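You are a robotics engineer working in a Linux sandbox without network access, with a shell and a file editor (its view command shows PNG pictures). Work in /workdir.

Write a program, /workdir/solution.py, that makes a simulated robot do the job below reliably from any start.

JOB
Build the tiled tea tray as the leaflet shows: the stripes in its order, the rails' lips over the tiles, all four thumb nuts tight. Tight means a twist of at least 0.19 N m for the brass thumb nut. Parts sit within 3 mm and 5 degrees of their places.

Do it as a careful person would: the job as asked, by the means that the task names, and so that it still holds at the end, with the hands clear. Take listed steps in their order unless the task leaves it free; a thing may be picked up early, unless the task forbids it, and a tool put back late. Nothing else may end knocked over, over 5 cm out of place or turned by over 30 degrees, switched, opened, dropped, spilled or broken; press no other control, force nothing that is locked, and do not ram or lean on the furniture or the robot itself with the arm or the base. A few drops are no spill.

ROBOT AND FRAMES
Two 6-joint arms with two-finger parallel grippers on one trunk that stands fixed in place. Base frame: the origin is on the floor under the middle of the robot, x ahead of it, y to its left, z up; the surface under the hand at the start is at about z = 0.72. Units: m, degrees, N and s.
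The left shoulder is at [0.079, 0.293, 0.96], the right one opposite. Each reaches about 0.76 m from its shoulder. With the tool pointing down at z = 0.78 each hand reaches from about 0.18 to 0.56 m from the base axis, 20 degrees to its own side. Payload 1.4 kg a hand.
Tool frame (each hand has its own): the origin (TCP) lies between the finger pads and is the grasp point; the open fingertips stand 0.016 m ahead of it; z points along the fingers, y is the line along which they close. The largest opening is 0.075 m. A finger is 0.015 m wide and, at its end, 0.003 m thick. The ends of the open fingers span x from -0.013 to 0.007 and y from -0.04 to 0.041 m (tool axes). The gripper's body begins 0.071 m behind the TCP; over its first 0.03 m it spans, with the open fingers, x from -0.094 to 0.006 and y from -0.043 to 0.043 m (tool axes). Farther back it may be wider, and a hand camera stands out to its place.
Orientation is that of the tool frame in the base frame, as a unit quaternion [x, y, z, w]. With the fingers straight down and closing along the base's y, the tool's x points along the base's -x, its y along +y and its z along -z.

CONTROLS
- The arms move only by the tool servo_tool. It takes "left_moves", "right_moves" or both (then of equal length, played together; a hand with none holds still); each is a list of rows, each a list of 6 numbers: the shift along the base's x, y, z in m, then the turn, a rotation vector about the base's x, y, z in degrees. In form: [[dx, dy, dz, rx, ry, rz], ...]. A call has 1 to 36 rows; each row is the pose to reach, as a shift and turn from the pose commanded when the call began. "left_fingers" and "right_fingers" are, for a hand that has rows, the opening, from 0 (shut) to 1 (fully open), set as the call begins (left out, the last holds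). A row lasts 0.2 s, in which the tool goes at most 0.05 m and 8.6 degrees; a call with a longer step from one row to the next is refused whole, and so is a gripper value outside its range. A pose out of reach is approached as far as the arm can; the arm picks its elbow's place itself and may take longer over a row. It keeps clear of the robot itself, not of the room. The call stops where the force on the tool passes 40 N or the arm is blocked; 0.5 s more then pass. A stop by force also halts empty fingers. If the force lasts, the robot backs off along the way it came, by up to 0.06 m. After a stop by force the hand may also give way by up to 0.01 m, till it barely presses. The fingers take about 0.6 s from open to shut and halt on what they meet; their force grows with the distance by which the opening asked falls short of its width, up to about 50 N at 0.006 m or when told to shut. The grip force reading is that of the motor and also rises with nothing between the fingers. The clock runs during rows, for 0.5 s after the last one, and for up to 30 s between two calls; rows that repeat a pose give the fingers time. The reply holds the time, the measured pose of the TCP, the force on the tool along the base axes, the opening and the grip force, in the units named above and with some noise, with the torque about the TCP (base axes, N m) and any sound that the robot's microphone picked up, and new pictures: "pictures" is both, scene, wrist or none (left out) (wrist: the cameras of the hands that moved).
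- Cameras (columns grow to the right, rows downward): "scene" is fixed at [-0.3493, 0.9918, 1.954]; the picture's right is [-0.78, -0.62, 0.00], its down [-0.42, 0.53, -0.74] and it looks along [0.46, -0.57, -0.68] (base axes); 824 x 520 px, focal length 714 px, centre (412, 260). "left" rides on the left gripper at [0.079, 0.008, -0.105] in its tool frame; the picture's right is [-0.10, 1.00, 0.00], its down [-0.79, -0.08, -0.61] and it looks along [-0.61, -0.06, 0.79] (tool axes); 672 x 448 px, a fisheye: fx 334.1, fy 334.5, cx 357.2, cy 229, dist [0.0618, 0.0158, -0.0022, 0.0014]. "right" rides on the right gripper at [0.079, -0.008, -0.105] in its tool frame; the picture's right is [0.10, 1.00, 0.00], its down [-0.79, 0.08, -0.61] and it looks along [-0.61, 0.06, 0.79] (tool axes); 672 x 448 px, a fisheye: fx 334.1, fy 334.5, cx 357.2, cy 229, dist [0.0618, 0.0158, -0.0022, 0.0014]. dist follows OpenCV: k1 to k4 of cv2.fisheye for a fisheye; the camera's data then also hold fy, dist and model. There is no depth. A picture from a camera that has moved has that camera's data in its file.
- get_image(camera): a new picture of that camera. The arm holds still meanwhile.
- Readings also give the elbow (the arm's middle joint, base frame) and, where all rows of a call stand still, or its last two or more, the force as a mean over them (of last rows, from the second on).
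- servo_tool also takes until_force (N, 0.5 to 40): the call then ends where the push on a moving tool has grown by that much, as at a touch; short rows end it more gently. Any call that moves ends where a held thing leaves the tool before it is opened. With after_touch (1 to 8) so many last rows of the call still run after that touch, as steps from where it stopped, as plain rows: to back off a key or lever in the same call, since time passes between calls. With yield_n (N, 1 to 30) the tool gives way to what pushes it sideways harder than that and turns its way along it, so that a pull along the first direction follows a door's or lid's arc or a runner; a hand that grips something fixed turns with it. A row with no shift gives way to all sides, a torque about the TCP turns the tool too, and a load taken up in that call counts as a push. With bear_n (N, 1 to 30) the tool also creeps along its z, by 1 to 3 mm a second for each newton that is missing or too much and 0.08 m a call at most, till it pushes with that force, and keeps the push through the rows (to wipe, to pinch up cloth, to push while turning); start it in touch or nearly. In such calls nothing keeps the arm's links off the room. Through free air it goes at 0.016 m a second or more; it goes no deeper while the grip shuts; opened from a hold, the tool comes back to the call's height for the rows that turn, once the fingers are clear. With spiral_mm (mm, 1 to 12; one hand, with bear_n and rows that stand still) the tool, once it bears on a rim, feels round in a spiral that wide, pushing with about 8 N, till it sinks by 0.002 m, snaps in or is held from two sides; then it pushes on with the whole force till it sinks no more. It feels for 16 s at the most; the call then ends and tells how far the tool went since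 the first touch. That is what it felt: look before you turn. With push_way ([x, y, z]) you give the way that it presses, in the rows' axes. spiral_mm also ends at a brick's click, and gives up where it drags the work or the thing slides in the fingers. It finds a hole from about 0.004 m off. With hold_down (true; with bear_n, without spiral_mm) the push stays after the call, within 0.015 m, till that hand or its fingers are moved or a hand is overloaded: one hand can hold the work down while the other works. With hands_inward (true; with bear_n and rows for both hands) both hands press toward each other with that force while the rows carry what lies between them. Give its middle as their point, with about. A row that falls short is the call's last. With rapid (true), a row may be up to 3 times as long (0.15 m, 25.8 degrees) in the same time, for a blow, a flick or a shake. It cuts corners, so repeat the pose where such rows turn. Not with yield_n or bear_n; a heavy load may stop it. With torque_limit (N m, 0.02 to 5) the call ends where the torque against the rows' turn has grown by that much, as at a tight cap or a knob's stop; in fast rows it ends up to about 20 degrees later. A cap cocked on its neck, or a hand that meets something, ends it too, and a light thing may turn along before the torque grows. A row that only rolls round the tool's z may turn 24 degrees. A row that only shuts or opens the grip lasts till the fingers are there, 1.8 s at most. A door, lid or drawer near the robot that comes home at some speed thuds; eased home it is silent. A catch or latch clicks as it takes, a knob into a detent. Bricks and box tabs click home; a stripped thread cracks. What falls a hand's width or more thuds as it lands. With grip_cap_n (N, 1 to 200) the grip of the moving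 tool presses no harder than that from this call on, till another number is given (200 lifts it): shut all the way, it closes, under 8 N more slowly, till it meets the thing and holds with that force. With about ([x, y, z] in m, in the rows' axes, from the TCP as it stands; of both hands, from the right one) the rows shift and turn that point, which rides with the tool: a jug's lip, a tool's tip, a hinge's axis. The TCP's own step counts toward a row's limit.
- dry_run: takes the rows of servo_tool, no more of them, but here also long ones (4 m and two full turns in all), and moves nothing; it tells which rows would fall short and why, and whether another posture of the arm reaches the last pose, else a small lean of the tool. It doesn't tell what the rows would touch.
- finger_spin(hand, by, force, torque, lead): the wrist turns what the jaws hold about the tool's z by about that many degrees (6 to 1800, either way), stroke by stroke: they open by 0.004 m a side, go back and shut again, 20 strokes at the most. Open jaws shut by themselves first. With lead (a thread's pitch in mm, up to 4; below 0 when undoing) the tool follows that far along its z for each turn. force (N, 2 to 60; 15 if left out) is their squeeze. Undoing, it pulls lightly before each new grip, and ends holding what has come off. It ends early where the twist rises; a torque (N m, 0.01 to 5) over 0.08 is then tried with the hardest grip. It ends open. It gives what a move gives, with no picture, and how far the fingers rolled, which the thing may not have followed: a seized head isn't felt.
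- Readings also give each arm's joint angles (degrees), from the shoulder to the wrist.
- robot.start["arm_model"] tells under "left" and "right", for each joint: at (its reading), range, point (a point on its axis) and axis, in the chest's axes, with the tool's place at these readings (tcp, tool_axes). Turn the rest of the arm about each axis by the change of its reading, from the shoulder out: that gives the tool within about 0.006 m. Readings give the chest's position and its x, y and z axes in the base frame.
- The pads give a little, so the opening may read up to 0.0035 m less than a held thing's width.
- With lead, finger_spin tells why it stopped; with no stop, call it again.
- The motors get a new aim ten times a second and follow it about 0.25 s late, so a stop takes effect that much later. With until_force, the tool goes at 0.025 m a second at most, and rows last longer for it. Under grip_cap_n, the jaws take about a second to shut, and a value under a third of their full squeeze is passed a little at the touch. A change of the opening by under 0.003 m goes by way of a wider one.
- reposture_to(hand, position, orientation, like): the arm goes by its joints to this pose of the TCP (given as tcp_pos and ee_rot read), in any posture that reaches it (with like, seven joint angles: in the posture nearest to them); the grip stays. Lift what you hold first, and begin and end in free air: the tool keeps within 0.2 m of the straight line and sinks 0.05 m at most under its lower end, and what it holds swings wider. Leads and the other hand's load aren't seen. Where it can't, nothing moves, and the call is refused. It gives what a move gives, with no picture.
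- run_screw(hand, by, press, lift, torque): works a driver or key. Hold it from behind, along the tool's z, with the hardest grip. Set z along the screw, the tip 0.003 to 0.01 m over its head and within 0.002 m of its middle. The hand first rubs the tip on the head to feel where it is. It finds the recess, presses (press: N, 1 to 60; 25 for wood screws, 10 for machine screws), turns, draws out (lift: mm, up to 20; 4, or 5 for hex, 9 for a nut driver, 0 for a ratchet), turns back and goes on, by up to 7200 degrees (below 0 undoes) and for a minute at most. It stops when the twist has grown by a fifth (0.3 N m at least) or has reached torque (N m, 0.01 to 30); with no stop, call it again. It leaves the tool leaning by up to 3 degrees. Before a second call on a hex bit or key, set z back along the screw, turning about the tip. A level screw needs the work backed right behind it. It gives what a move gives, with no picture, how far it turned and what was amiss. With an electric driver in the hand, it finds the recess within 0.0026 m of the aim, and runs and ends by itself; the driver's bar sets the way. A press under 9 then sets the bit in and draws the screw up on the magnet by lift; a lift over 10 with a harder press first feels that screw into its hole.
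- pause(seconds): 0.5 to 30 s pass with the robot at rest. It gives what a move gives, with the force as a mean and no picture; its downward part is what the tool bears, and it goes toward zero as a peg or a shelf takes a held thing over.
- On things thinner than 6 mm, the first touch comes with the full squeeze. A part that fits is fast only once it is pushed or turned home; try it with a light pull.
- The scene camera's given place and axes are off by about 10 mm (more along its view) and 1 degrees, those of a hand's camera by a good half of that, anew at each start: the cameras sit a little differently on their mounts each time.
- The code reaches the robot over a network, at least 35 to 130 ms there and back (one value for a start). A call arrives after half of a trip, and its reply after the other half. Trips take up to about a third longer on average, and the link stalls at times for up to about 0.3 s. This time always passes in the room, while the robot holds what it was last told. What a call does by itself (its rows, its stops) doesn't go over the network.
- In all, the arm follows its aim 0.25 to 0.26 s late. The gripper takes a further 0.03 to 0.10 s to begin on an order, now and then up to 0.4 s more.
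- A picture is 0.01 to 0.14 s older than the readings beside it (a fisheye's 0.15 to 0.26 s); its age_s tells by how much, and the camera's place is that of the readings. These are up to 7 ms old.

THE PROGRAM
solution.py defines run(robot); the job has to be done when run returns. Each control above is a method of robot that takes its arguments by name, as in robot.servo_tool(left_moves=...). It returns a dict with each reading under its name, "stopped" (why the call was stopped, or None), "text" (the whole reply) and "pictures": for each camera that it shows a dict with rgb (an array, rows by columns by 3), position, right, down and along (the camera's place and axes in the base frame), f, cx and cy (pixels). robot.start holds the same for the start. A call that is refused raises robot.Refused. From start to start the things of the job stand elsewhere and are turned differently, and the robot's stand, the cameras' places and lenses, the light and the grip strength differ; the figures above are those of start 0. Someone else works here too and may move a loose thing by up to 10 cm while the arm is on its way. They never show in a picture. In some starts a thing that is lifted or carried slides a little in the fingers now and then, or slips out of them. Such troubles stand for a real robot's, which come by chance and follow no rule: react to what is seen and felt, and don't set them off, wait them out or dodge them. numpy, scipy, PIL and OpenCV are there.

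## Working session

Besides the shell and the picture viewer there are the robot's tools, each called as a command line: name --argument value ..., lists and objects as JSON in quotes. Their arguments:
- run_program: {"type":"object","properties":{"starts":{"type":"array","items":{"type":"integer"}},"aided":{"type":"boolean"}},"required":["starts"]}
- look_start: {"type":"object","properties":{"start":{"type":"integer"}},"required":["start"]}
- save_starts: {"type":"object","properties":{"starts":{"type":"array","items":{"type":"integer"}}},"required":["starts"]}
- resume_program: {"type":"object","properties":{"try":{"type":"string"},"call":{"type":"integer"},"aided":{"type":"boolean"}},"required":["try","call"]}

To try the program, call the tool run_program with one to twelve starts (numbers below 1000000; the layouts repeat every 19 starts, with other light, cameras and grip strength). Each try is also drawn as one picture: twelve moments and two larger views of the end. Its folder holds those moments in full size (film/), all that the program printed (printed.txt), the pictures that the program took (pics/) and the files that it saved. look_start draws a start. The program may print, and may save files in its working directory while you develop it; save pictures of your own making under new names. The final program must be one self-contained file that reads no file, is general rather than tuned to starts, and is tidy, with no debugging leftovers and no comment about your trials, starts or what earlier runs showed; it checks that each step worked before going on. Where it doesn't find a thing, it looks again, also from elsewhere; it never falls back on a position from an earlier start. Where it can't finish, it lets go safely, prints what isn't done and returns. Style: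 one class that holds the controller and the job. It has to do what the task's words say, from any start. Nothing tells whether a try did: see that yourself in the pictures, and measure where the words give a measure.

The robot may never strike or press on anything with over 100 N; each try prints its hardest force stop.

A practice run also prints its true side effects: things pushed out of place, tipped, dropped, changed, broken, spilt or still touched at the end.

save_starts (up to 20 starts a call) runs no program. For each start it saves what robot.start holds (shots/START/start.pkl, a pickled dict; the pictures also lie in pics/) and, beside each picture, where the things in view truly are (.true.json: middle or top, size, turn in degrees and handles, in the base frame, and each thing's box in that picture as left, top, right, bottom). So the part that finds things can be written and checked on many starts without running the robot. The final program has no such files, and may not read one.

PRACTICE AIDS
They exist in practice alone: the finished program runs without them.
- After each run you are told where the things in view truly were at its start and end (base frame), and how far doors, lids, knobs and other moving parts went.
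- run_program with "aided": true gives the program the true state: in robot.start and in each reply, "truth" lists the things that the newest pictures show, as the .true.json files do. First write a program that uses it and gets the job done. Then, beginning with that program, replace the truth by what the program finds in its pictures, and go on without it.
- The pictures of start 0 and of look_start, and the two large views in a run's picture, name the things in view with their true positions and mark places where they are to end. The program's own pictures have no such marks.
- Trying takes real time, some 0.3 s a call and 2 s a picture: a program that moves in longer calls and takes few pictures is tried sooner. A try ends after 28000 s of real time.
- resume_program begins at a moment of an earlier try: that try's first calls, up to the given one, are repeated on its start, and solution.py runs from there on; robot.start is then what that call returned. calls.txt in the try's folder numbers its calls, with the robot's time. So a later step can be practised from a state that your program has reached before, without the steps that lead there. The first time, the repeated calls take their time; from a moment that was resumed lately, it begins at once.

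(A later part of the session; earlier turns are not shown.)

```bash
cd /workdir; cat src/a_geometry.py src/b_kit.py src/d_arm.py src/e_touch.py
```

```text
"""Builds the tiled tea tray: twelve tiles, two rails, two handle bars and four thumb nuts.

Parts are found and measured by fitting their outlines to the hand cameras' pictures.  The
arms' readings are corrected by a model that is fitted to pictures of the board at the start,
and again locally at every look.  Lengths are in m, angles in rad.
"""
import itertools
from types import SimpleNamespace as Record

import cv2
import numpy as np

MM, DEG = 0.001, np.pi / 180
TABLE = 0.72
SIDES = ('left', 'right')
UP = np.array([0.0, 0.0, 1.0])


# ---------------------------------------------------------------- poses (4 x 4 matrices)

def rigid(shift=(0, 0, 0), turn=(0, 0, 0)):
    pose = np.eye(4)
    pose[:3, :3] = cv2.Rodrigues(np.array(turn, float))[0]
    pose[:3, 3] = shift
    return pose


def flat_pose(x, y, z, yaw):
    return rigid((x, y, z), (0, 0, yaw))


def inverse(pose):
    out = np.eye(4)
    out[:3, :3] = pose[:3, :3].T
    out[:3, 3] = -pose[:3, :3].T @ pose[:3, 3]
    return out


def apply(pose, points):
    return np.asarray(points) @ pose[:3, :3].T + pose[:3, 3]


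def nudged(pose, step, pivot=None):
    """The pose shifted by step[:3] and turned by step[3:] about the pivot (its own origin)."""
    pivot = pose[:3, 3] if pivot is None else pivot
    motion = rigid(turn=step[3:])
    motion[:3, 3] = pivot + step[:3] - motion[:3, :3] @ pivot
    return motion @ pose


def difference(goal, pose, pivot=None):
    """The step with which nudged() takes the pose to the goal."""
    pivot, motion = pose[:3, 3] if pivot is None else pivot, goal @ inverse(pose)
    return np.r_[apply(motion, pivot) - pivot, cv2.Rodrigues(motion[:3, :3])[0].ravel()]


def raised(pose, height):
    return rigid(height * UP) @ pose


def yaw_of(pose):
    return np.arctan2(pose[1, 0], pose[0, 0])


def wrap(angle, period=2 * np.pi):
    return (angle + period / 2) % period - period / 2


def norm(vectors):
    return np.linalg.norm(vectors, axis=-1)


def unit(vectors):
    return vectors / np.maximum(norm(vectors), 1e-12)[..., None]


def without(things, *unwanted):
    return [thing for thing in things if not any(thing is other for other in unwanted)]


def frame(axes, origin):
    """A pose from three roughly orthogonal axes."""
    u, _, vt = np.linalg.svd(np.array(axes, float).T)
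    pose = rigid(origin)
    pose[:3, :3] = u @ vt
    return pose


def quaternion_pose(position, quaternion):
    vector, w = np.array(quaternion[:3], float), quaternion[3]
    return rigid(position, unit(vector) * 2 * np.arctan2(norm(vector), w))


# ---------------------------------------------------------------- the kit
# A part's frame has its origin in the middle of its underside, x along its length and z up.
# Colours are log brightness, pink against green and blue against yellow, relative to the table's wood.

COLOURS = {'walnut': (-0.75, 0.17, -0.02), 'mat': (-0.62, -0.24, 0.11), 'brass': (-0.5, -0.43, -0.9),
           'white': (0.33, 0.04, 0.20), 'beige': (0.08, 0.01, -0.05), 'grey': (-0.02, 0.05, 0.26),
           'black': (-1.05, 0.06, 0.20)}
WIDTHS = {'white': 0.030, 'beige': 0.030, 'grey': 0.016, 'black': 0.016}
STRIPES = ('white', 'grey', 'white', 'black', 'beige', 'black',
           'white', 'grey', 'beige', 'grey', 'white', 'black')  # the leaflet's, left to right
KIT = [('tile', colour) for colour in STRIPES] + [('rail', None)] * 2 + [('bar', None)] * 2 + [('nut', None)] * 4
TILE_LENGTH, TILE_HEIGHT = 0.140, 0.010
POCKET, FLOOR, FRAME_TOP = 0.282, 0.010, 0.013
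STUD_U, STUD_V, STUD_TOP, STUD_RADIUS = 0.153, 0.0825, 0.052, 0.0025
STUDS = [(u * STUD_U, v * STUD_V) for u in (-1, 1) for v in (-1, 1)]
RAIL_HEIGHT, BAR_HEIGHT = 0.014, 0.012
NUT_RADIUS, NUT_HEIGHT, NUT_RIM = 0.0128, 0.012, 0.009
MAT_HEIGHT = 0.008
HOLES = {'rail': (-STUD_U, STUD_U), 'bar': (-STUD_V, STUD_V), 'nut': (0.0,)}
CATCH = {'rail': 0.0018, 'bar': 0.0023, 'nut': 0.0013}  # how far off a hole still finds a stud's pointed tip


def polygon(corners, z, drop, colour, group=0):
    """Samples along a face's outline, given anticlockwise, with a wall of that drop below it.

    A row is: point (3), outward normal (3), drop, colour (3), group.  Sides along x are in
    the given group, sides along y in the next; negative groups are faint edges."""
    corners, rows = np.array(corners, float), []
    for a, b, wall in zip(corners, np.roll(corners, -1, 0), np.broadcast_to(drop, len(corners))):
        length, way = norm(b - a), unit(b - a)
        if length > 0.008:
            for s in np.linspace(0.0025, length - 0.0025, int(max(5, length / 0.008))):
                rows.append([*(a + s * way), z, way[1], -way[0], 0, wall, *COLOURS[colour],
                             group + (abs(way[1]) > 0.7)])
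    return np.array(rows)


def rectangle(half_x, half_y, y=0.0):
    return [(-half_x, y - half_y), (half_x, y - half_y), (half_x, y + half_y), (-half_x, y + half_y)]


def circle(x, y, z, radius, drop, colour, group, count=10):
    """Samples on a rim, as polygon() gives them; a negative radius makes it a hole."""
    return np.array([[x + radius * np.cos(a), y + radius * np.sin(a), z, np.cos(a), np.sin(a), 0,
                      drop, *COLOURS[colour], group] for a in np.arange(count) * 2 * np.pi / count])


def box(half_x, half_y, low, high, x=0.0, y=0.0):
    return [(x - half_x, y - half_y, low), (x + half_x, y + half_y, high)]


def make_part(kind, colour=None, pose=None):
    """A part of the kit, with its outline (for seeing) and its boxes (for hiding and touching).
    Its play is by how many mm its pose may be off."""
    if kind == 'tile':
        size = (TILE_LENGTH, WIDTHS[colour], TILE_HEIGHT)
        outline = [polygon(rectangle(size[0] / 2, size[1] / 2), size[2], size[2], colour)]
        boxes = [box(size[0] / 2, size[1] / 2, 0, size[2])]
    elif kind == 'rail':
        size, end, lip, side = (0.330, 0.023, RAIL_HEIGHT), 0.165, 0.141, 0.0115
        corners = [(-end, -side), (end, -side), (end, side), (lip, side), (lip, side + 0.005),
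                   (-lip, side + 0.005), (-lip, side), (-end, side)]
        drops = np.where(np.arange(8) == 4, 0.006, RAIL_HEIGHT)
        outline = [polygon(corners, RAIL_HEIGHT, drops, 'walnut')]
        outline += [circle(x, 0, RAIL_HEIGHT, -0.00355, 0, 'walnut', 2) for x in (-STUD_U, STUD_U)]
        boxes = [box(end, side, 0, RAIL_HEIGHT), box(lip, 0.0025, 0.008, RAIL_HEIGHT, y=side + 0.0025)]
    elif kind == 'bar':
        size = (0.188, 0.023, BAR_HEIGHT)
        outline = [polygon(rectangle(0.094, 0.0115), BAR_HEIGHT, BAR_HEIGHT, 'walnut')]
        outline += [circle(x, 0, BAR_HEIGHT, -0.0039, 0, 'walnut', 2) for x in (-STUD_V, STUD_V)]
        boxes = [box(0.094, 0.0115, 0, BAR_HEIGHT), box(0.045, 0.004, 0.033, 0.041)]
        boxes += [box(0.004, 0.004, BAR_HEIGHT, 0.041, x=x) for x in (-0.042, 0.042)]
    elif kind == 'nut':
        size = (2 * NUT_RADIUS, 2 * NUT_RADIUS, NUT_HEIGHT)
        outline = [circle(0, 0, NUT_HEIGHT, NUT_RADIUS, NUT_RIM, 'brass', 0, 24),
                   circle(0, 0, NUT_HEIGHT, -0.0029, 0, 'brass', 1, 8)]
        boxes = [box(x * NUT_RADIUS, y * NUT_RADIUS, 0, NUT_HEIGHT) for x, y in ((0.9, 0.42), (0.42, 0.9), (0.7, 0.7))]
    else:
        size = (0.330, 0.188, FRAME_TOP)
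        outline = [polygon(rectangle(0.165, 0.094), FRAME_TOP, FRAME_TOP, 'walnut'),
                   polygon(rectangle(0.035, 0.009, y=-0.056), FLOOR + 0.0002, 0, 'white', 2),
                   polygon(rectangle(0.141, 0.071)[::-1], FRAME_TOP, FRAME_TOP - FLOOR, 'walnut', -2)]
        outline += [circle(x, y, STUD_TOP, STUD_RADIUS, 0, 'brass', -1, 12) for x, y in STUDS]
        boxes = [box(0.165, 0.094, 0, FLOOR)]
        boxes += [box(0.165, 0.0115, 0, FRAME_TOP, y=y) for y in (-STUD_V, STUD_V)]
        boxes += [box(0.012, 0.094, 0, FRAME_TOP, x=x) for x in (-STUD_U, STUD_U)]
        boxes += [box(STUD_RADIUS, STUD_RADIUS, FLOOR, STUD_TOP, x, y) for x, y in STUDS]
    return Record(kind=kind, colour=colour, size=np.array(size), outline=np.vstack(outline),
                  boxes=np.array(boxes), pose=pose, place=None, merit=0.0,
                  play=0.0 if kind == 'board' else 1.5)


def stripe_place(index):
    """A tile's pose on the board; the pocket's slack is shared between the gaps and the two ends."""
    widths = [WIDTHS[colour] for colour in STRIPES]
    u = sum(widths[:index]) + widths[index] / 2 - sum(widths) / 2 + (index - 5.5) * 0.35 * MM
    return flat_pose(u, 0, FLOOR, np.pi / 2)

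# ---------------------------------------------------------------- the arms
# Joints: azimuth, shoulder, elbow, wrist pitch, wrist lean and roll.  All of this takes stacks.

DOWN = np.diag([-1.0, 1.0, -1.0, 1.0])
SHOULDER_OUT, UPPER_ARM, FOREARM, ELBOW_STRAIGHT = 0.020, 0.264, 0.2522, 13.75 * DEG
WRIST, HAND, TCP_ASIDE = 0.0739, 0.1665, 0.0442
JOINT_LOW = np.array([-120, -12, 27, -60, -60, -113]) * DEG
JOINT_HIGH = np.array([120, 105, 152, 82, 60, 113]) * DEG
# Spread of an arm's errors: joint offsets, wrist sag, pose of its foot and of its tool, arm sag.
ARM_ERRORS = np.r_[np.full(6, 3.5 * DEG), 0.5 * DEG, 0.3 * DEG, np.full(3, 0.01), np.full(3, 0.6 * DEG),
                   np.full(3, 0.002), np.full(3, 0.4 * DEG), np.full(2, 0.6 * DEG)]


def about(axis, angle):
    angle = np.asarray(angle, float)
    pose = np.tile(np.eye(4), angle.shape + (1, 1))
    i, j = (axis + 1) % 3, (axis + 2) % 3
    pose[..., i, i] = pose[..., j, j] = np.cos(angle)
    pose[..., j, i], pose[..., i, j] = np.sin(angle), -np.sin(angle)
    return pose


def tool_pose(position, yaw=0.0, tilt=0.0, lean=0.0):
    """Fingers down; tilt points them away from the camera, lean to one side."""
    return rigid(position) @ about(2, yaw) @ about(0, lean) @ about(1, -tilt) @ DOWN


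def forward(joints):
    """The tool's pose in the frame of the arm's foot."""
    azimuth, shoulder, elbow, pitch, lean, roll = np.moveaxis(joints, -1, 0)
    return (about(2, azimuth) @ rigid((SHOULDER_OUT, 0, 0)) @ about(1, shoulder) @ rigid((0, 0, UPPER_ARM))
            @ about(1, elbow - ELBOW_STRAIGHT) @ rigid((0, 0, FOREARM)) @ about(1, pitch + ELBOW_STRAIGHT - np.pi)
            @ rigid((0, 0, -WRIST)) @ about(0, lean) @ about(2, roll) @ rigid((-TCP_ASIDE, 0, -HAND)) @ DOWN)


def backward(pose):
    """The joints for a tool pose.  Out of reach, the elbow goes on past straight."""
    wrist = pose[..., :3, 3] - TCP_ASIDE * pose[..., :3, 0] - HAND * pose[..., :3, 2]
    azimuth = np.arctan2(wrist[..., 1], wrist[..., 0])
    turn = about(2, -azimuth) @ pose @ DOWN
    slant = np.arctan2(turn[..., 0, 2], turn[..., 2, 2])
    out = norm(wrist[..., :2]) + WRIST * np.sin(slant) - SHOULDER_OUT
    up = wrist[..., 2] + WRIST * np.cos(slant)
    cosine = (out ** 2 + up ** 2 - UPPER_ARM ** 2 - FOREARM ** 2) / (2 * UPPER_ARM * FOREARM)
    bend = np.arccos(np.clip(cosine, -1, 1)) - 3 * np.maximum(cosine - 1, 0)
    shoulder = np.arctan2(out, up) - np.arctan2(FOREARM * np.sin(bend), UPPER_ARM + FOREARM * np.cos(bend))
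    elbow = bend + ELBOW_STRAIGHT
    return np.stack([azimuth, shoulder, elbow, slant + np.pi - shoulder - elbow,
                     -np.arcsin(np.clip(turn[..., 1, 2], -1, 1)), np.arctan2(turn[..., 1, 0], turn[..., 1, 1])], -1)


def joint_offsets(errors, joints):
    offsets = np.zeros_like(joints) + errors[:6]
    upper, fore = np.sin(joints[..., 1]), np.sin(joints[..., 1:3].sum(-1) - ELBOW_STRAIGHT)
    hand = np.sin(joints[..., 1:4].sum(-1))
    offsets[..., 1] += errors[20] * (upper + 0.6 * fore + 0.15 * hand - 1)
    offsets[..., 2] += errors[21] * (fore + 0.25 * hand - 1)
    offsets[..., 3] += errors[6] * hand
    offsets[..., 4] -= errors[7] * np.sin(joints[..., 4])
    return offsets


def true_tool(foot, errors, read):
    """Where the tool truly is when it reads like that."""
    joints = backward(inverse(foot) @ read)
    return (foot @ rigid(errors[8:11], errors[11:14]) @ forward(joints + joint_offsets(errors, joints))
            @ rigid(errors[14:17], errors[17:20]))


def joints_for(foot, errors, tool):
    """The joints, as read and as they truly are, that put the tool there."""
    joints = backward(inverse(foot @ rigid(errors[8:11], errors[11:14])) @ tool
                      @ inverse(rigid(errors[14:17], errors[17:20])))
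    return joints - joint_offsets(errors, joints), joints


def joint_room(joints):
    """The least distance of any joint from its limit; negative beyond it."""
    return np.minimum(joints - JOINT_LOW, JOINT_HIGH - joints).min(-1)


def stand_room(foot, read):
    """How far the gripper and its camera stay from the box round the robot's stand, which no arm enters."""
    x, y, z = np.moveaxis(read[..., :3, :] @ np.array([(-0.037, 0, -0.057, 1), (0.086, 0, -0.133, 1)]).T, -2, 0)
    beyond = np.maximum(np.stack([x - 0.142, np.abs(y) - 0.417, z - foot[2, 3] + 0.106], -1), 0)
    return (norm(beyond) - (0.09, 0.035)).min(-1)


def path_between(start, goal, pace):
    """Poses for the rows of a move, in the foot's frame.  The wrist swings round the foot, so that
    the way stays within reach, and a level load stays level."""
    def numbers(pose):
        wrist = pose[:3, 3] - TCP_ASIDE * pose[:3, 0] - HAND * pose[:3, 2]
        azimuth = np.arctan2(wrist[1], wrist[0])
        turn = about(2, -azimuth) @ pose @ DOWN
        return np.array([azimuth, norm(wrist[:2]), pose[2, 3], np.arctan2(-turn[0, 1], turn[1, 1]),
                         np.arctan2(turn[2, 0], turn[2, 2]), np.arcsin(turn[2, 1])])

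    def pose_at(share):
        azimuth, radius, height, yaw, tilt, lean = first + share * (last - first)
        pose = tool_pose((0, 0, 0), azimuth + yaw, tilt, lean)
        pose[:3, 3] = radius * about(2, azimuth)[:3, 0] + TCP_ASIDE * pose[:3, 0] + HAND * pose[:3, 2]
        pose[2, 3] = height
        return forward(np.clip(backward(pose), JOINT_LOW - (0, 0, 8 * DEG, 0, 0, 4 * DEG), JOINT_HIGH + 4 * DEG))

    first, last = numbers(start), numbers(goal)
    rough = [pose_at(share) for share in np.linspace(0, 1, 7)]
    steps = [difference(b, a) for a, b in zip(rough, rough[1:])]
    count = int(np.ceil(6 * max(max(norm(s[:3]) / 0.044, norm(s[3:]) / (7.5 * DEG), 1e-6) for s in steps) / pace))
    return [pose_at((index + 1) / count) for index in range(count)]



# ---------------------------------------------------------------- grips
# A grip is the tool's pose in the part's frame.

GRIP_DEPTH = {'tile': 0.0042, 'rail': 0.0055, 'bar': 0.006, 'nut': 0.008}
HOVER, PLAY = 0.026, 0.0055


def grip_width(part):
    return part.size[1] + 0.005 * (part.kind == 'rail')


def symmetries(part):
    """The turns after which the part looks the same."""
    return about(2, np.linspace(0, 2 * np.pi, {'rail': 1, 'nut': 24}.get(part.kind, 2), endpoint=False))


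def grips_on(part):
    """Ways to hold a part: their poses and costs, and whether they are square enough to fit it with."""
    reach, best = {'tile': (0.06, -0.02), 'rail': (0.125, -0.105), 'bar': (0.06, -0.025), 'nut': (0, 0)}[part.kind]
    skews = {'tile': (0, -14, 14, -28, 28), 'rail': (0, 180), 'nut': (0, 7)}.get(part.kind, (0,))
    width, poses, costs, square = grip_width(part), [], [], []
    for tilt, lean, skew in itertools.product((0, 8, 16, 24, 32), (0, -7, 7, -14, 14), skews):
        slope = width * abs(np.sin(lean * DEG))
        if slope < 0.0045:
            pose = tool_pose((0, 0, 0), skew * DEG, tilt * DEG, lean * DEG)
            straight = lean == 0 and skew % 180 == 0
            depth = GRIP_DEPTH[part.kind] if straight else 0.0055 if part.kind == 'nut' else 0.008
            height = part.size[2] - depth + 0.003 * np.sin(tilt * DEG) + slope / 2 + PLAY * abs(np.sin(lean * DEG))
            for offset in np.arange(-reach, reach + MM, 0.01):
                tip = (offset * np.sign(np.cos(skew * DEG)), (width - part.size[1]) / 2, height)
                pose[:3, 3] = tip - TIP * pose[:3, 2]
                poses.append(pose.copy())
                costs.append(((offset - best) / 0.04) ** 2 + (tilt / 20) ** 2
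                             + abs(lean) / 6 + abs(wrap(skew, 180)) / 7)
                square.append(straight and tilt <= 24 and (part.kind != 'tile' or offset < 0.015))
    return Record(poses=np.array(poses), costs=np.array(costs), square=np.array(square))


def upright(part, pose):
    """The pose by which a part is gripped: a nut that leans is taken as if it lay level."""
    if part.kind != 'nut':
        return pose
    return flat_pose(*(pose[:3, 3] + NUT_HEIGHT / 2 * (pose[:3, 2] - UP)), yaw_of(pose))


def leans(part):
    return part.kind == 'nut' and part.pose[2, 2] < np.cos(6 * DEG)


def hand_points(gap):
    """Points on the hand's lower faces, in the tool's frame: of the fingertips, and of the rest."""
    z = np.r_[TIP:0.003:-0.003, 0.0:-0.066:-0.005]
    thickness, back = np.interp(z, FINGER_Z, FINGER_THICKNESS), np.interp(z, FINGER_Z, FINGER_BACK)
    front = np.full_like(z, FINGER_FRONT)
    fingers = np.vstack([np.c_[x, side * (gap / 2 + y), z] for side in (-1, 1) for x, y in (
        (front, thickness), (back, 0 * z + MM), ((front + back) / 2, thickness * 0.6))])
    body = ground_grid((-0.094, -0.05), (0.01, 0.051), -0.068, 0.0125).reshape(-1, 3)
    camera = ground_grid((0.03, -0.02), (0.111, 0.021), -0.088, 0.02).reshape(-1, 3)
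    return fingers[fingers[:, 2] > 0.002], np.vstack([fingers[fingers[:, 2] <= 0.002], body, camera])


def dip(grip):
    """How a tile in that grip is pitched, its far end on the pocket's floor, so that the fingertips
    stay above its neighbour."""
    far, tips = -np.sign(grip[0, 0]), apply(grip, hand_points(0.0)[0])
    x, _, z = tips[tips[:, 2].argmin()]
    slope = (TILE_HEIGHT + 0.0035 - z) / (TILE_LENGTH / 2 - far * x)
    return nudged(np.eye(4), np.array([0, 0, 0, 0, far * slope, 0]), np.array([far * TILE_LENGTH / 2, 0, 0]))


def hand_clear(tools, gap, things):
    """For a stack of tool poses: whether the hand stays clear of the things and the table."""
    clear = np.ones(len(tools), bool)
    for points, beside, above in zip(hand_points(gap), (0.0012, 0.004), (0.0004, 0.003)):
        if clear.any():
            world = (points @ tools[clear, :3, :3].transpose(0, 2, 1) + tools[clear, None, :3, 3]).reshape(-1, 3)
            low = world[:, 2] < TABLE + CLUTTER_HEIGHT + above
            free = ~low
            free[low] = world[low, 2] > ground_height(world[low], things, beside) + above
            clear[clear] = free.reshape(-1, len(points)).all(1)
    return clear


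def footprint(part, margin=0.0):
    """Points all over the underside of a part, in its frame."""
    half = np.array([part.size[0], grip_width(part)]) / 2 + margin
    xs, ys = (np.linspace(-h, h, int(h / 0.002) + 2) for h in half)
    return np.stack(np.broadcast_arrays(xs[:, None], ys + (grip_width(part) - part.size[1]) / 2, 0.0), -1).reshape(-1, 3)


def level_spot(part, x, y, yaw, things):
    """The pose in which the part would lie level there, with room round it, or None."""
    pose = flat_pose(x, y, 0, yaw)
    spots = footprint(part, 0.009)
    heights = ground_height(apply(pose, spots), things)
    pose[2, 3] = heights.max()
    carried = spots[heights > pose[2, 3] - 0.001, :2]
    needed = np.minimum(part.size[:2] * (0.25, 0.4) + 0.004, 0.06) if part.kind != 'nut' else part.size[:2] / 2
    if (carried.max(0) > needed).all() and (carried.min(0) < -needed).all() and len(carried) > 0.4 * len(spots):
        return pose
    return None


def push_poses(part, point, way, tip_height):
    """Tool poses, with their costs, in which the shut fingers touch the part's side at that point,
    ready to push it that way."""
    options = list(itertools.product(np.arange(0, 360, 15), (0, 12, 24, 34), (0, -15, 15, -30, 30, -45, 45)))
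    heading = np.arctan2(way[1], way[0])
    poses = np.array([tool_pose((0, 0, 0), heading + yaw * DEG, tilt * DEG, lean * DEG) for yaw, tilt, lean in options])
    fingers = np.vstack(hand_points(0.0))
    fingers = fingers[fingers[:, 2] > -0.03] @ poses[:, :3, :3].transpose(0, 2, 1)
    poses[:, 2, 3] = tip_height - fingers[..., 2].min(1)
    below = fingers[..., 2] + poses[:, None, 2, 3] < point[2] + 0.001
    foremost = fingers[np.arange(len(poses)), np.where(below, fingers @ way, -1).argmax(1)]
    middle = (fingers * below[..., None]).sum(1) / below.sum(1)[:, None]
    poses[:, :2, 3] = (point - middle - ((foremost - middle) @ way)[:, None] * way)[:, :2]
    yaw, tilt, lean = np.array(options).T
    return poses, (tilt / 20) ** 2 + (lean / 20) ** 2 + np.abs(np.sin(2 * yaw * DEG)) + 2 * np.maximum(np.cos(yaw * DEG), 0)


def nut_grip(yaw, tilt):
    """A grip on a nut that stands on its stud."""
    pose = tool_pose((0, 0, 0), yaw, tilt)
    pose[:3, 3] = (NUT_HEIGHT - GRIP_DEPTH['nut'] + 0.003 * np.sin(tilt)) * UP - TIP * pose[:3, 2]
    return pose


def longest_run(flags):
    """The slice of the longest stretch of true flags."""
    ends = np.flatnonzero(np.diff(np.r_[0, flags, 0])).reshape(-1, 2)
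    return slice(*max(ends, key=np.ptp, default=(0, 0)))


def chances(part, offsets, blur):
    """How likely each of the part's holes goes over its stud, at offsets of (along, across, turn)."""
    across = offsets[..., 1:2] + offsets[..., 2:] * HOLES[part.kind]
    return 1 / (1 + np.exp(np.minimum((np.hypot(offsets[..., :1], across) - CATCH[part.kind]) / blur, 30)))


def possible_errors(grip):
    """Samples of how a held part may truly lie off from where pictures put it: along, across, turn."""
    random = np.random.default_rng(0)
    errors = random.normal(size=(1500, 3)) * (0.7 * MM, 0.55 * MM, 0.25 * DEG) * random.choice((1, 1, 1, 2), (1500, 1))
    errors[:, 1] -= errors[:, 2] * grip[0, 3]
    errors[0] = 0
    return errors
```

```bash
cd /workdir; cat src/f_controller.py
```

```text
ATTEMPTS, MOST_STROKES, TIGHT = 5, 36, 0.25


class TrayBuilder:
    """The controller of both arms, and the job.  A step that goes wrong raises RuntimeError."""

    def __init__(self, robot):
        self.robot, self.arms, self.workers = robot, {}, []
        self.board, self.parts, self.mats, self.clutter, self.lost = None, [], [], [], None
        for side, way in zip(SIDES, (1, -1)):
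            picture = robot.start['pictures'][side]
            arm = Record(side=side, way=way, foot=rigid((0.06, 0.3 * way, robot.start['chest position'][2])),
                         errors=np.zeros(len(ARM_ERRORS)), fix=np.eye(4), sure_fix=np.eye(4),
                         wood=wood_colour(picture), held=None, grip=None, parked=False)
            self.take_readings(arm, robot.start)
            arm.command, arm.mount = arm.read, inverse(arm.read) @ camera_pose(picture)
            self.arms[side] = arm

    # ------------------------------------------------------------ moving

    def take_readings(self, arm, reply):
        arm.read = quaternion_pose(reply[f'{arm.side}_tcp_pos'], reply[f'{arm.side}_ee_rot'])
        arm.gap, arm.force = reply[f'{arm.side}_finger_gap'], np.array(reply[f'{arm.side}_force'])

    def tool(self, arm):
        """Where the tool truly is."""
        return arm.fix @ true_tool(arm.foot, arm.errors, arm.read)

    def reading_for(self, arm, tool):
        return arm.foot @ forward(joints_for(arm.foot, arm.errors, inverse(arm.fix) @ tool)[0])

    def read_point(self, arm, point):
        """Where a point near the tool is, in the terms of the arm's readings."""
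        return apply(arm.read @ inverse(self.tool(arm)), point)

    def room(self, arm, tools):
        """How far, as an angle, the arm stays from its limits at these tool poses."""
        read, true = joints_for(arm.foot, arm.errors, tools)
        return np.min([joint_room(read), joint_room(true), (stand_room(arm.foot, arm.foot @ forward(read)) - 0.005) / 0.15], 0)

    def servo(self, arm, commands, gap=None, picture=False, may_stop=False, **options):
        """Plays commanded poses, in as many calls as they need."""
        if gap is not None:
            options[f'{arm.side}_fingers'] = float(np.clip(gap / 0.075, 0, 1))
        while commands:
            steps = [difference(pose, arm.command) for pose in commands[:36]]
            count = next((i for i, step in enumerate(steps) if norm(step[3:]) > 172 * DEG), len(steps))
            options[f'{arm.side}_moves'] = [(step / np.repeat([1, DEG], 3)).tolist() for step in steps[:count]]
            if picture and count == len(commands):
                options['pictures'] = 'wrist'
            reply = self.robot.servo_tool(**options)
            self.take_readings(arm, reply)
            arm.command, commands = commands[count - 1], commands[count:]
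            lag = difference(arm.read, arm.command)
            if reply['stopped'] or 'out of reach' in reply['text'] and (norm(lag[:3]) > 0.012 or norm(lag[3:]) > 4 * DEG):
                arm.command = arm.read
            if arm.held:
                arm.held.pose = self.tool(arm) @ arm.grip
            dbg_servo(self, arm, reply)  #dbg
            if reply['stopped']:
                if may_stop:
                    break
                raise RuntimeError(f'the {arm.side} hand was stopped')
        return reply

    def move(self, arm, *goals, pace=1.0, rest=1, **options):
        """Takes the tool through true poses, resting so many rows at the last."""
        commands, to_foot = [arm.command], inverse(arm.foot)
        for goal in goals:
            if self.room(arm, inverse(arm.fix) @ goal) < -6 * DEG:
                raise RuntimeError(f'a place is out of the {arm.side} hand\'s reach')
            rows = path_between(to_foot @ commands[-1], to_foot @ self.reading_for(arm, goal), pace)
            commands += [arm.foot @ row for row in rows + rows[-1:]]
        arm.parked = arm.parked and not goals
        commands = commands[1:-1] + commands[-1:] * rest
        return self.servo(arm, commands, **options)

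    def correct(self, arm, goal, **options):
        """Adds to the command most of what the tool still lacks of the goal, against the joints' friction."""
        step = 0.8 * difference(goal, self.tool(arm))
        step /= max(1, norm(step[:3]) / 0.02, norm(step[3:]) / (4 * DEG))
        return self.servo(arm, [nudged(arm.command, step)] * 2, **options)

    def safe_height(self, arm):
        """The height of the TCP at which the hand and its load pass over everything."""
        tops = [apply(thing.pose, thing.boxes[:, 1])[:, 2].max() for thing in self.things() if thing is not arm.held]
        return max(tops, default=TABLE + 0.1) + TIP + (0.028 if arm.held else 0.02)

    def lifted(self, arm, pose, height):
        """The pose raised to that height, and drawn in as far as the arm needs for it."""
        pose = raised(pose, max(height - pose[2, 3], 0))
        inward = unit(np.r_[arm.foot[:2, 3] - pose[:2, 3], 0])
        options = np.array([rigid(inward * distance) @ pose for distance in np.arange(0, 0.15, 0.005)])
        return options[np.argmax(self.room(arm, options) > -2 * DEG)]

    def travel(self, arm, goal, **options):
        """Goes up, across and down to the goal, with the other arm out of the way.  An unusual lag
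        there is allowed for from then on."""
        for other in self.arms.values():
            if other is not arm:
                self.park(other)
        here, height = self.tool(arm), self.safe_height(arm)
        if norm(difference(goal, here)[:2]) > 0.08:
            arm.fix = np.eye(4)
            here = self.tool(arm)
        reply = self.move(arm, self.lifted(arm, here, height), self.lifted(arm, goal, height), goal, **options)
        lag, usual = difference(arm.read, arm.command), np.repeat([1.5 * MM, 0.4 * DEG], 3)
        arm.command = nudged(arm.command, 0.8 * (lag - np.clip(lag, -usual, usual)))
        return reply

    def park(self, arm):
        if not arm.parked:
            azimuth, height = arm.way * 42 * DEG, TABLE + 0.23
            place = arm.foot[:3, 3] + 0.27 * about(2, azimuth)[:3, 0]
            here = self.tool(arm)
            self.move(arm, self.lifted(arm, here, self.safe_height(arm)),
                      tool_pose((*(arm.foot[:2, 3] + (0.27, 0)), height), 0, 10 * DEG),
                      tool_pose((*place[:2], height), azimuth, 10 * DEG))
            arm.parked = True

    def distance(self, arm, pose):
        return norm(pose[:2, 3] - arm.foot[:2, 3])

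    def things(self):
        return [self.board, *self.parts] if self.board else []

    # ------------------------------------------------------------ surveying

    def viewpoint(self, arm, target, yaw, tilt, distance):
        """A tool pose from which the camera sees the target, turned by yaw from the arm's heading."""
        outward = unit(np.r_[target[:2] - arm.foot[:2, 3], 0])
        for back in np.r_[np.arange(0, 0.3, 0.01), -np.arange(0, 0.3, 0.01)]:
            pose = tool_pose((0, 0, 0), np.arctan2(outward[1], outward[0]) + yaw, tilt)
            sight = pose[:3, :3] @ (-np.sin(17 * DEG), 0, np.cos(17 * DEG))
            pose[:3, 3] = target - distance * sight - pose[:3, :3] @ arm.mount[:3, 3] - back * outward
            pose[2, 3] = max(pose[2, 3], self.safe_height(arm) + 0.02)
            if self.room(arm, pose) > (3 if arm.errors.any() else 9) * DEG and norm(pose[:2, 3] - arm.foot[:2, 3]) > 0.17:
                return pose
        return None

    def view_of(self, arm, reply):
        tool = self.tool(arm)
        view = make_view(reply['pictures'][arm.side], tool @ arm.mount, arm.wood)
        mask_hand(view, tool, arm.gap)
        return view

    def sight_board(self):
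        """Finds the board roughly: in the first pictures, else in new ones from other places."""
        pictures = self.robot.start['pictures']
        views = [make_view(pictures['scene'], camera_pose(pictures['scene']), wood_colour(pictures['scene']))]
        views += [self.view_of(arm, self.robot.start) for arm in self.arms.values()]
        for side, y in (('right', -0.1), ('left', 0.1), ('right', -0.4), ('left', 0.4), (None, None)):
            pose = find_board(views, flat_pose(0.42, 0, 0, 0), (0.33, 0.75))
            if pose is not None:
                self.board = make_part('board', pose=pose)
                return
            if side:
                arm = self.arms[side]
                goal = self.viewpoint(arm, np.array([0.42, y, TABLE]), 0, 10 * DEG, 0.34)
                views = [self.view_of(arm, self.travel(arm, goal, rest=3, picture=True))]
        raise RuntimeError('the board is not to be seen')

    def photograph(self, arm, targets, gap):
        """Pictures of (place on the board's plane, yaw, tilt, distance), each with its readings."""
        shots = []
        for place, yaw, tilt, distance in targets:
            goal = self.viewpoint(arm, apply(self.board.pose, (*place, 0)), yaw * DEG, tilt * DEG, distance)
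            if goal is not None:
                reply = self.travel(arm, goal, rest=3, gap=gap, picture=True)
                shots.append(Record(arm=arm, read=arm.read, gap=arm.gap, weight=None,
                                    picture=reply['pictures'][arm.side]))
        return shots

    def develop(self, shot):
        arm = shot.arm
        tool = true_tool(arm.foot, arm.errors, shot.read)
        view = make_view(shot.picture, tool @ arm.mount, arm.wood)
        mask_hand(view, tool, shot.gap)
        return view

    def calibrate(self, arm, sightings):
        """Measures where the arm's camera sits and how its readings err, on pictures of the board."""
        shots = self.photograph(arm, [((0, 0), arm.way * yaw, tilt, distance) for yaw, tilt, distance in (
            (0, 10, 0.34), (50, 15, 0.31), (90, 8, 0.28), (20, 32, 0.31), (-10, 3, 0.25), (-45, 12, 0.29),
            (-85, 25, 0.29))], 0.075)
        arm.wood = np.median([wood_colour(shot.picture) for shot in shots], 0)
        mean = dict(shots[0].picture, rgb=np.mean([shot.picture['rgb'] for shot in shots], 0, np.float32))
        arm.mount, share = fit_mount(make_view(mean, arm.mount, arm.wood), np.mean([shot.gap for shot in shots]))
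        dbg('mount', arm.side, share)  #dbg
        for spread in (1.0, 0.3, 1.5):
            self.sight(shots, sightings, spread)
        return sum(shot.weight is not None for shot in shots) >= 4 and share > 0.5

    def sight(self, shots, sightings, spread):
        """Adds those shots to the sightings in which the board can be made out."""
        for shot in shots:
            if shot.weight is None:
                view = self.develop(shot)
                weight, clear = lock_on_board(view, self.board, spread * freedom_of(25, 25, 25, 4, 4, 4))
                dbg('lock', shot.arm.side, clear)  #dbg
                if clear > 0.6:
                    shot.on_board, shot.weight = inverse(self.board.pose) @ view.pose, weight
                    sightings.append(shot)
                    self.fit_errors(sightings)

    def fit_errors(self, sightings):
        """Fits both arms' errors and the board's place to the cameras' poses as seen on the board."""
        size, origin = len(ARM_ERRORS), self.board.pose
        scatter = np.diag(np.repeat([0.6 * MM, 0.15 * DEG], 3) ** 2)

        def board_at(x):
            return nudged(origin, np.r_[x[-3:-1], 0, 0, 0, x[-1]])

        def misfit(x, shot):
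            errors = x[:size] if shot.arm.side == 'left' else x[size:-3]
            return difference(board_at(x) @ shot.on_board, true_tool(shot.arm.foot, errors, shot.read) @ shot.arm.mount)

        x = np.r_[self.arms['left'].errors, self.arms['right'].errors, 0, 0, 0]
        spread = np.r_[ARM_ERRORS, ARM_ERRORS, 0.05, 0.05, 0.2]
        for shot in sightings:
            if len(sightings) < 4 or not hasattr(shot, 'slopes'):
                base = misfit(x, shot)
                shot.slopes = np.array([base - misfit(x + step, shot) for step in 1e-5 * np.eye(len(x))]).T / 1e-5
        for _ in range(3):
            information, pull = np.diag(spread ** -2), -x / spread ** 2
            for shot in sightings:
                weight, off = np.linalg.inv(np.linalg.inv(shot.weight) + scatter), misfit(x, shot)
                weight /= np.sqrt(1 + off @ weight @ off / 25)
                information += shot.slopes.T @ weight @ shot.slopes
                pull += shot.slopes.T @ weight @ off
            x = x + np.linalg.solve(information, pull)
        self.arms['left'].errors, self.arms['right'].errors, self.board.pose = x[:size], x[size:-3], board_at(x)
        dbg_fit(np.array([misfit(x, shot) for shot in sightings]))  #dbg

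    def survey(self):
        """Calibrates the arms on the board, then finds the mats and the kit's parts around it."""
        self.sight_board()
        self.workers = [arm for arm in self.arms.values() if self.distance(arm, self.board.pose) < 0.68]
        sightings, shots = [], []
        for arm in reversed(self.workers):
            if not self.calibrate(arm, sightings) and not self.calibrate(arm, sightings):
                raise RuntimeError(f'the {arm.side} camera does not make out the board')
            for side in (-arm.way,) if len(self.workers) > 1 else (1, -1):
                shots += self.photograph(arm, [((side * u, v), side * yaw, 12, 0.29) for u, v, yaw in (
                    (0.10, 0.22, -25), (0.30, 0.20, 30), (0.40, 0.08, -30), (0.36, -0.06, 20), (0.27, -0.08, -20),
                    (0.22, -0.02, 50))], 0)
        dbg_save(self, 'shots', sightings, shots)  #dbg
        self.take_stock(sightings, shots)

    def take_stock(self, sightings, shots):
        """Finds the mats and the parts in the survey's pictures.  The first finds serve to align the
        views, doubtful parts are then found anew, and the calibration is refined."""
        board, everything = self.board, sightings + shots
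        self.sight(shots, sightings, 0.3)
        views = [self.develop(shot) for shot in everything]
        for shot, view in zip(everything, views):
            if shot.weight is not None:
                view.pose = board.pose @ shot.on_board
        for index in range(3):
            plan = plan_view(views, board.pose @ rigid((0, 0.11, 0)), (0.64, 0.31))
            self.mats = find_mats(plan)
            self.parts = [part for part in self.parts
                          if clearness(best_views(views, part.pose[:3, 3]), part, []) > 0.68]
            self.parts += find_parts(views, plan, self.missing(), self.things(), self.mats)
            if index < 2:
                weights = align_views(views, board, self.parts)
            dbg('stock', len(self.parts), 'missing', self.missing())  #dbg
        self.clutter, to_board = find_clutter(plan, board, self.things() + self.mats), inverse(board.pose)
        for shot, view, weight in zip(everything, views, weights):
            shot.on_board, shot.weight = to_board @ view.pose, weight
        self.fit_errors(everything)
        for thing in self.parts + self.mats + self.clutter:
            thing.pose = board.pose @ to_board @ thing.pose
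        for part in self.parts:
            settle_part(part, self.others(part))
        return views, plan  #dbg

    def missing(self):
        names = list(KIT)
        for part in self.parts:
            names.remove((part.kind, part.colour))
        return names
```

```bash
cd /workdir; cat src/g_handling.py
```

```text
    # ------------------------------------------------------------ looking

    def others(self, *parts):
        """Everything that the hand could meet, apart from those parts."""
        return without(self.things() + self.mats + self.clutter, *parts, *(arm.held for arm in self.arms.values()))

    def over_board(self, pose, margin=0.0):
        return (np.abs(apply(inverse(self.board.pose), pose[:3, 3])[:2]) < self.board.size[:2] / 2 + margin).all()

    def look(self, arm, reply=None, focus=None, at_board=None, firm=False):
        """Corrects the tool's pose on a picture, and measures the held part and the parts nearby.
        The focus is a part that may lie a few millimetres off; its merit is noted.  A firm look
        keeps close to the last one that wasn't, as it must where the hand's load hides much."""
        reply = reply or self.move(arm, rest=2, picture=True)
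        old = self.tool(arm)  #dbg
        arm.fix = arm.sure_fix if firm else np.eye(4)
        view, tool = self.view_of(arm, reply), self.tool(arm)
        if arm.held:
            self.fit_held(arm, view)
            mask_part(view, arm.held)
        if at_board is None:
            at_board = firm or self.over_board(focus.pose if focus else tool, 0.01)
        pivot = np.r_[tool[:2, 3], TABLE + 0.02]
        around = [thing for thing in without(self.things(), arm.held)
                  if norm(thing.pose[:3, 3] - pivot) < 0.2 + thing.size[0] / 2 + (thing is self.board)]
        near = [thing for thing in around if self.over_board(thing.pose) == at_board]
        anchors = [thing for thing in near if thing.play < 0.5 or not at_board]
        freedom = freedom_of(1, 1, 0.4, 0.12, 0.12, 0.15) if firm else freedom_of(2, 2, 1.2, 0.3, 0.3, 0.4)
        camera = movable(view, freedom, pivot)
        share = register(view, anchors, around, freedom, pivot, 8 if firm else 12)
        if at_board and not firm and share is not None:
            self.follow_board(view, camera[3], share, anchors, around, pivot)
        if focus:
            focus.merit = fit_loose([view], focus, self.others(focus), without(around, focus), 2.0, 12)
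            settle_part(focus, self.others(focus))
        unsure = [part for part in near if part.play > 0]
        free = [movable(part, part_freedom(part)) for part in unsure]
        polish([view], near, [camera, *free], without(around, *near), (2.0, 1.3, 1.0))
        for part, _, _, before in free:
            if part is not focus and (part.play < 0.5 or clearness([view], part, without(around, part)) < 0.5):
                part.pose = before
        arm.fix = view.pose @ inverse(true_tool(arm.foot, arm.errors, arm.read) @ arm.mount)
        arm.sure_fix = arm.sure_fix if firm else arm.fix
        if arm.held:
            arm.held.pose = self.tool(arm) @ arm.grip
        dbg_look(self, arm, view, old, focus, around, share, firm)  #dbg
        return view

    def follow_board(self, view, expected, share, anchors, around, pivot):
        """A view that is farther from its expected pose than the arm errs means that the board has slid."""
        if share < 0.45:
            wide = Record(**dict(vars(view), pose=expected))
            better = register(wide, anchors, around, freedom_of(6, 6, 1.2, 0.3, 0.3, 2), pivot, 30) or 0.0
            dbg('wide register', share, better)  #dbg
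            if better > max(share + 0.12, 0.45):
                view.pose, share = wide.pose, better
        if share < 0.3:
            self.lost = self.board
            raise RuntimeError('the board is not where it was')
        step = difference(expected, view.pose, pivot) * (1, 1, 0, 0, 0, 1)
        if share > 0.5 and (norm(step[:2]) > 0.004 or abs(step[5]) > DEG):
            dbg('board slid', mmdeg(step))  #dbg
            slide = nudged(np.eye(4), 0.8 * step, pivot)
            view.pose = slide @ view.pose
            self.shift_board(slide)

    def shift_board(self, motion):
        """Notes that the board has moved, with all that lies on it."""
        for thing in [thing for thing in self.things() if self.over_board(thing.pose)]:
            thing.pose = motion @ thing.pose

    def fit_held(self, arm, view):
        """Measures how the held part sits in the fingers: as it was gripped, or else as it has slid."""
        part, tool = arm.held, self.tool(arm)
        pivot, turns, tries = apply(tool, (0, 0, TIP - 0.003)), part.kind != 'nut', []
        for grip, slide, swing, reach in ((arm.first_grip, 1.2, 1.0, 9), (arm.grip, 5.0, 5.0, 24)):
            part.pose = tool @ grip
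            shift_to_edges([view], part, [], freedom_of(slide, 0.3, 0.4 * slide, 0, swing, 0.4 * turns, axes=part.pose), reach, pivot)
            freedom = freedom_of(1.2, 0.3, 0.5, 0.2, 0.8, 0.4 * turns, axes=part.pose)
            polish([view], [part], [movable(part, freedom, pivot)])
            tries.append((clearness([view], part, []) - 0.08 * len(tries), part.pose))
            if tries[0][0] > 0.65:
                break
        part.merit, part.pose = max(tries, key=lambda attempt: attempt[0])
        arm.grip = inverse(tool) @ part.pose

    # ------------------------------------------------------------ planning

    def strain(self, arm, part, pose, grips, opening=None, turns=None):
        """What each grip costs the arm on the part at that pose (infinite where it can't be had), and
        the best turn of the part for it.  With an opening, the hand must also stay clear of things."""
        turns = symmetries(part) if turns is None else turns
        tools = upright(part, pose) @ turns[:, None] @ grips
        room = np.minimum(self.room(arm, tools), self.room(arm, raised(tools, HOVER)) + 3 * DEG)
        joints = joints_for(arm.foot, arm.errors, tools)[0]
        costs = np.where(room > 1.5 * DEG, np.maximum(1 - room / (12 * DEG), 0) * 2 + (joints[..., 5] / 2) ** 2, np.inf)
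        if part.kind == 'nut':
            costs += 12 * np.abs(tools[..., :3, 1] @ pose[:3, 2])
        if opening is not None:
            open_to = np.isfinite(costs)
            costs[open_to] += np.where(hand_clear(tools[open_to], opening, self.others(part)), 0, np.inf)
        return costs.min(0), turns[costs.argmin(0)]

    def carries(self, arm, part, start, goal, grips, careful=True):
        """The cheapest way for the arm to take the part from one pose to another, or None."""
        opening = grip_width(part) + 2 * PLAY if careful else None
        costs, turns = self.strain(arm, part, start, grips.poses, opening)
        good = np.flatnonzero(np.isfinite(costs))
        if not len(good):
            return None
        more, last = self.strain(arm, part, goal, grips.ends[good], opening and opening - PLAY)
        total = grips.costs[good] + costs[good] + more
        best = total.argmin()
        if np.isinf(total[best]):
            return None
        return Record(arm=arm, cost=total[best], turn=turns[good[best]], grip=grips.poses[good[best]], last=last[best])

    def cheapest(self, part, start, goal, grips, careful=True):
        plans = [self.carries(arm, part, start, goal, grips, careful) for arm in self.workers]
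        return min(filter(None, plans), key=lambda plan: plan.cost, default=None)

    def staging_spots(self, part):
        """Level poses on the board where the part may be put down for a new grip."""
        things, spots = self.others(part), []
        yaws = (0,) if part.kind == 'nut' else np.arange(0, 2 * np.pi / len(symmetries(part)), 15 * DEG)
        for u, v, yaw in itertools.product(np.arange(-0.1, 0.11, 0.025), (-0.035, 0, 0.035), yaws):
            spot = level_spot(part, *apply(self.board.pose, (u, v, 0))[:2], yaw_of(self.board.pose) + yaw, things)
            if spot is not None and spot[2, 3] < TABLE + FLOOR + TILE_HEIGHT + 0.002:
                spots.append(spot)
        return spots

    def plan_carry(self, part, goal):
        """The next carry on the part's way to the goal: there at once, or to a spot for a new grip."""
        grips = grips_on(part)
        square = Record(poses=grips.poses[grips.square], costs=grips.costs[grips.square])
        square.ends = np.array([dip(pose) @ pose for pose in square.poses]) if part.kind == 'tile' else square.poses
        direct = None if leans(part) else self.cheapest(part, part.pose, goal, square)
        if direct:
            direct.spot = None
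            if direct.cost < 4.5:
                return direct
        opening = grip_width(part) + 2 * PLAY
        costs = np.min([self.strain(arm, part, part.pose, grips.poses, opening)[0] for arm in self.workers], 0) + grips.costs
        order = np.argsort(costs)[:min(np.isfinite(costs).sum(), 80)]
        if not len(order):
            return None
        first, routes = Record(poses=grips.poses[order], ends=grips.poses[order], costs=grips.costs[order]), []
        for spot in self.staging_spots(part):
            legs = [self.cheapest(part, part.pose, spot, first, False), self.cheapest(part, spot, goal, square, False)]
            if all(legs):
                routes.append((legs[0].cost + legs[1].cost + 6 * norm((spot - self.board.pose)[:2, 3]), spot))
        for cost, spot in sorted(routes, key=lambda route: route[0])[:20]:
            if direct and direct.cost < cost + 2.5:
                break
            plan = self.cheapest(part, part.pose, spot, first)
            if plan and self.cheapest(part, spot, goal, square):
                plan.spot = spot
                return plan
        return direct

    # ------------------------------------------------------------ picking and putting

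    def hover(self, part, plan):
        """Brings the open hand over the part and measures it.  Tells whether the plan still holds."""
        before, goal = part.pose, raised(upright(part, part.pose) @ plan.turn @ plan.grip, HOVER)
        self.look(plan.arm, self.travel(plan.arm, goal, gap=grip_width(part) + 2 * PLAY, rest=3, picture=True), part)
        if part.merit < 0.35:
            self.lost = part
            raise RuntimeError(f'the {part.kind} is not where it was')
        step = difference(part.pose, before)
        if part.kind == 'nut':
            return norm(step[:3]) < 0.007 and (plan.spot is not None or not leans(part))
        return norm(step[:3]) < 0.007 and norm(step[3:]) < 8 * DEG

    def pick(self, part, plan):
        """Grips the part below the hand as planned, and lifts it clear."""
        part.pose = upright(part, part.pose)
        arm, width, grasp = plan.arm, grip_width(part), part.pose @ plan.turn @ plan.grip
        self.move(arm, raised(grasp, 0.012), grasp, pace=0.4, rest=2)
        for _ in range(3):
            step = difference(grasp, self.tool(arm))
            if norm(step[:2]) < 0.0015 and abs(step[2]) < 0.0006:
                break
            self.correct(arm, grasp)
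        self.move(arm, gap=0, rest=3)
        dbg('gripped', name_of(part), 'gap', arm.gap / MM, 'of', width / MM)  #dbg
        if not width - 0.004 < arm.gap < width + 0.012:
            self.lost = part
            raise RuntimeError(f'the fingers missed the {part.kind}')
        planned = inverse(plan.turn @ plan.grip)
        arm.first_grip = nudged(planned, difference(inverse(self.tool(arm)) @ part.pose, planned) * (1, 0, 1, 0, 1, 0))
        arm.held, arm.grip, part.place, part.play = part, arm.first_grip, None, 1.5
        self.move(arm, raised(self.tool(arm), 0.015), pace=0.25)

    def offer(self, arm, place, height=0.0):
        """The tool's pose that holds the part so high over a place on the board."""
        return raised(self.board.pose @ place @ inverse(arm.grip), height)

    def miss(self, part, place, height=0.0):
        """How far a part is from so high over its place: shifts and turns along its own axes."""
        return difference(inverse(raised(self.board.pose @ place, height)) @ part.pose, np.eye(4))

    def bring(self, arm, place, height):
        """Carries the held part to so high over the place, and looks."""
        self.look(arm, self.travel(arm, self.offer(arm, place, height), rest=3, picture=True), at_board=True)
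        if arm.held.merit < 0.25:
            raise RuntimeError(f'the {arm.held.kind} sits askew in the fingers')

    def hold_at(self, arm, place, height, pace=0.3):
        """Takes the held part a short way, to so high over the place, and looks."""
        self.look(arm, self.move(arm, self.offer(arm, place, height), pace=pace, rest=3, picture=True), firm=True)

    def line_up(self, arm, place, height, tolerances, tries=6):
        """Brings the held part from nearly to just so high over the place: along, across and up."""
        lever = arm.held.size[0] / 2 * (arm.held.kind != 'nut')
        for index in range(tries):
            off = np.abs(self.miss(arm.held, place, height))
            dbg('line_up', mmdeg(self.miss(arm.held, place, height)))  #dbg
            if (off[:3] + lever * np.array([0, 0.7 * off[5], 0.5 * off[4]]) < np.multiply(tolerances, MM + index * MM / 7)).all():
                return
            self.look(arm, self.correct(arm, self.offer(arm, place, height), picture=True), firm=True)

    def release(self, arm, place, play=PLAY, rise=HOVER):
        """Lets go over the place, lifts the hand and measures where the part has come to lie."""
        part, arm.held = arm.held, None
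        self.move(arm, gap=grip_width(part) + 2 * play, rest=2)
        part.pose = flat_pose(*part.pose[:2, 3], TABLE + place[2, 3], yaw_of(part.pose))
        here = self.tool(arm)
        reply = self.move(arm, raised(here, 0.008), self.lifted(arm, here, here[2, 3] + rise), pace=0.5, rest=3, picture=True)
        self.look(arm, reply, part, at_board=True)

    def stage(self, arm, place):
        """Lays the held part down on the board; it is let go a little higher if its pose is in doubt."""
        self.look(arm, self.travel(arm, self.offer(arm, place, 0.018), rest=3, picture=True), at_board=True)
        doubt = arm.held.kind == 'nut' or arm.held.merit < 0.3 or self.room(arm, self.offer(arm, place)) < 0
        if doubt:
            arm.grip = arm.first_grip
        self.move(arm, self.offer(arm, place, 0.003 if doubt else 0.0005), pace=0.2, rest=2, may_stop=True)
        self.release(arm, place)

    def fetch(self, part, place, height=0.0):
        """Gets the part into a hand that can hold it so high over its place on the board.
        Returns that arm and the place, turned as the part will lie."""
        for _ in range(8):
            plan = self.plan_carry(part, raised(self.board.pose @ place, height))
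            if plan is None:
                self.rake(part, place)
                continue
            dbg_plan(part, plan)  #dbg
            if self.hover(part, plan):
                turn = plan.last @ inverse(plan.turn)
                self.pick(part, plan)
                if plan.spot is None:
                    return plan.arm, place @ turn
                self.stage(plan.arm, inverse(self.board.pose) @ plan.spot @ turn)
        raise RuntimeError(f'no grip on the {part.kind} serves')

    # ------------------------------------------------------------ pushing

    def rake(self, part, place):
        raise RuntimeError(f'the {part.kind} is out of reach')

    def plan_push(self, part, point, way, distance, tip_height):
        """The cheapest arm and tool pose with which to push the part from that point, or None."""
        poses, costs = push_poses(part, point, way, tip_height)
        path = [rigid(way * along + UP * up) for along, up in ((-PLAY, 0), (distance, 0), (distance / 2, 0), (-PLAY, 0.016))]
        plans = []
        for arm in self.workers:
            room = np.min([self.room(arm, shift @ poses) for shift in path], 0)
            total = np.where(room > DEG, costs + 2 * np.maximum(1 - room / (12 * DEG), 0), np.inf)
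            good = np.argsort(total)[:min(40, np.isfinite(total).sum())]
            for shift in path[:3]:
                good = good[hand_clear(shift @ poses[good], 0.0, self.others(part))]
            plans += [Record(arm=arm, pose=poses[index], cost=total[index]) for index in good[:1]]
        return min(plans, key=lambda plan: plan.cost, default=None)

    def push(self, part, point, way, distance, tip_height):
        """Pushes a part with the shut fingers; the point is on its upper edge."""
        plan = self.plan_push(part, point, way, distance, tip_height)
        if plan is None:
            raise RuntimeError(f'the fingers can not get at the {part.kind}')
        arm, seen = plan.arm, part.pose
        dbg('PUSH', name_of(part), arm.side, point * 1000, way, distance / MM, 'cost', plan.cost)  #dbg

        def at(along, up=0.0):
            moved = (apply(part.pose @ inverse(seen), point) - point) * (1, 1, 0)
            return rigid(moved + way * along + UP * up) @ plan.pose

        self.look(arm, self.travel(arm, at(-PLAY, 0.016), gap=0, rest=3, picture=True), part)
        self.move(arm, at(-PLAY), pace=0.25, rest=2)
        self.correct(arm, at(-PLAY))
        self.move(arm, at(distance), pace=0.15, rest=2)
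        self.correct(arm, at(distance))
        self.move(arm, at(distance - 0.004), at(distance - 0.006, 0.016), pace=0.3)
        return arm
```

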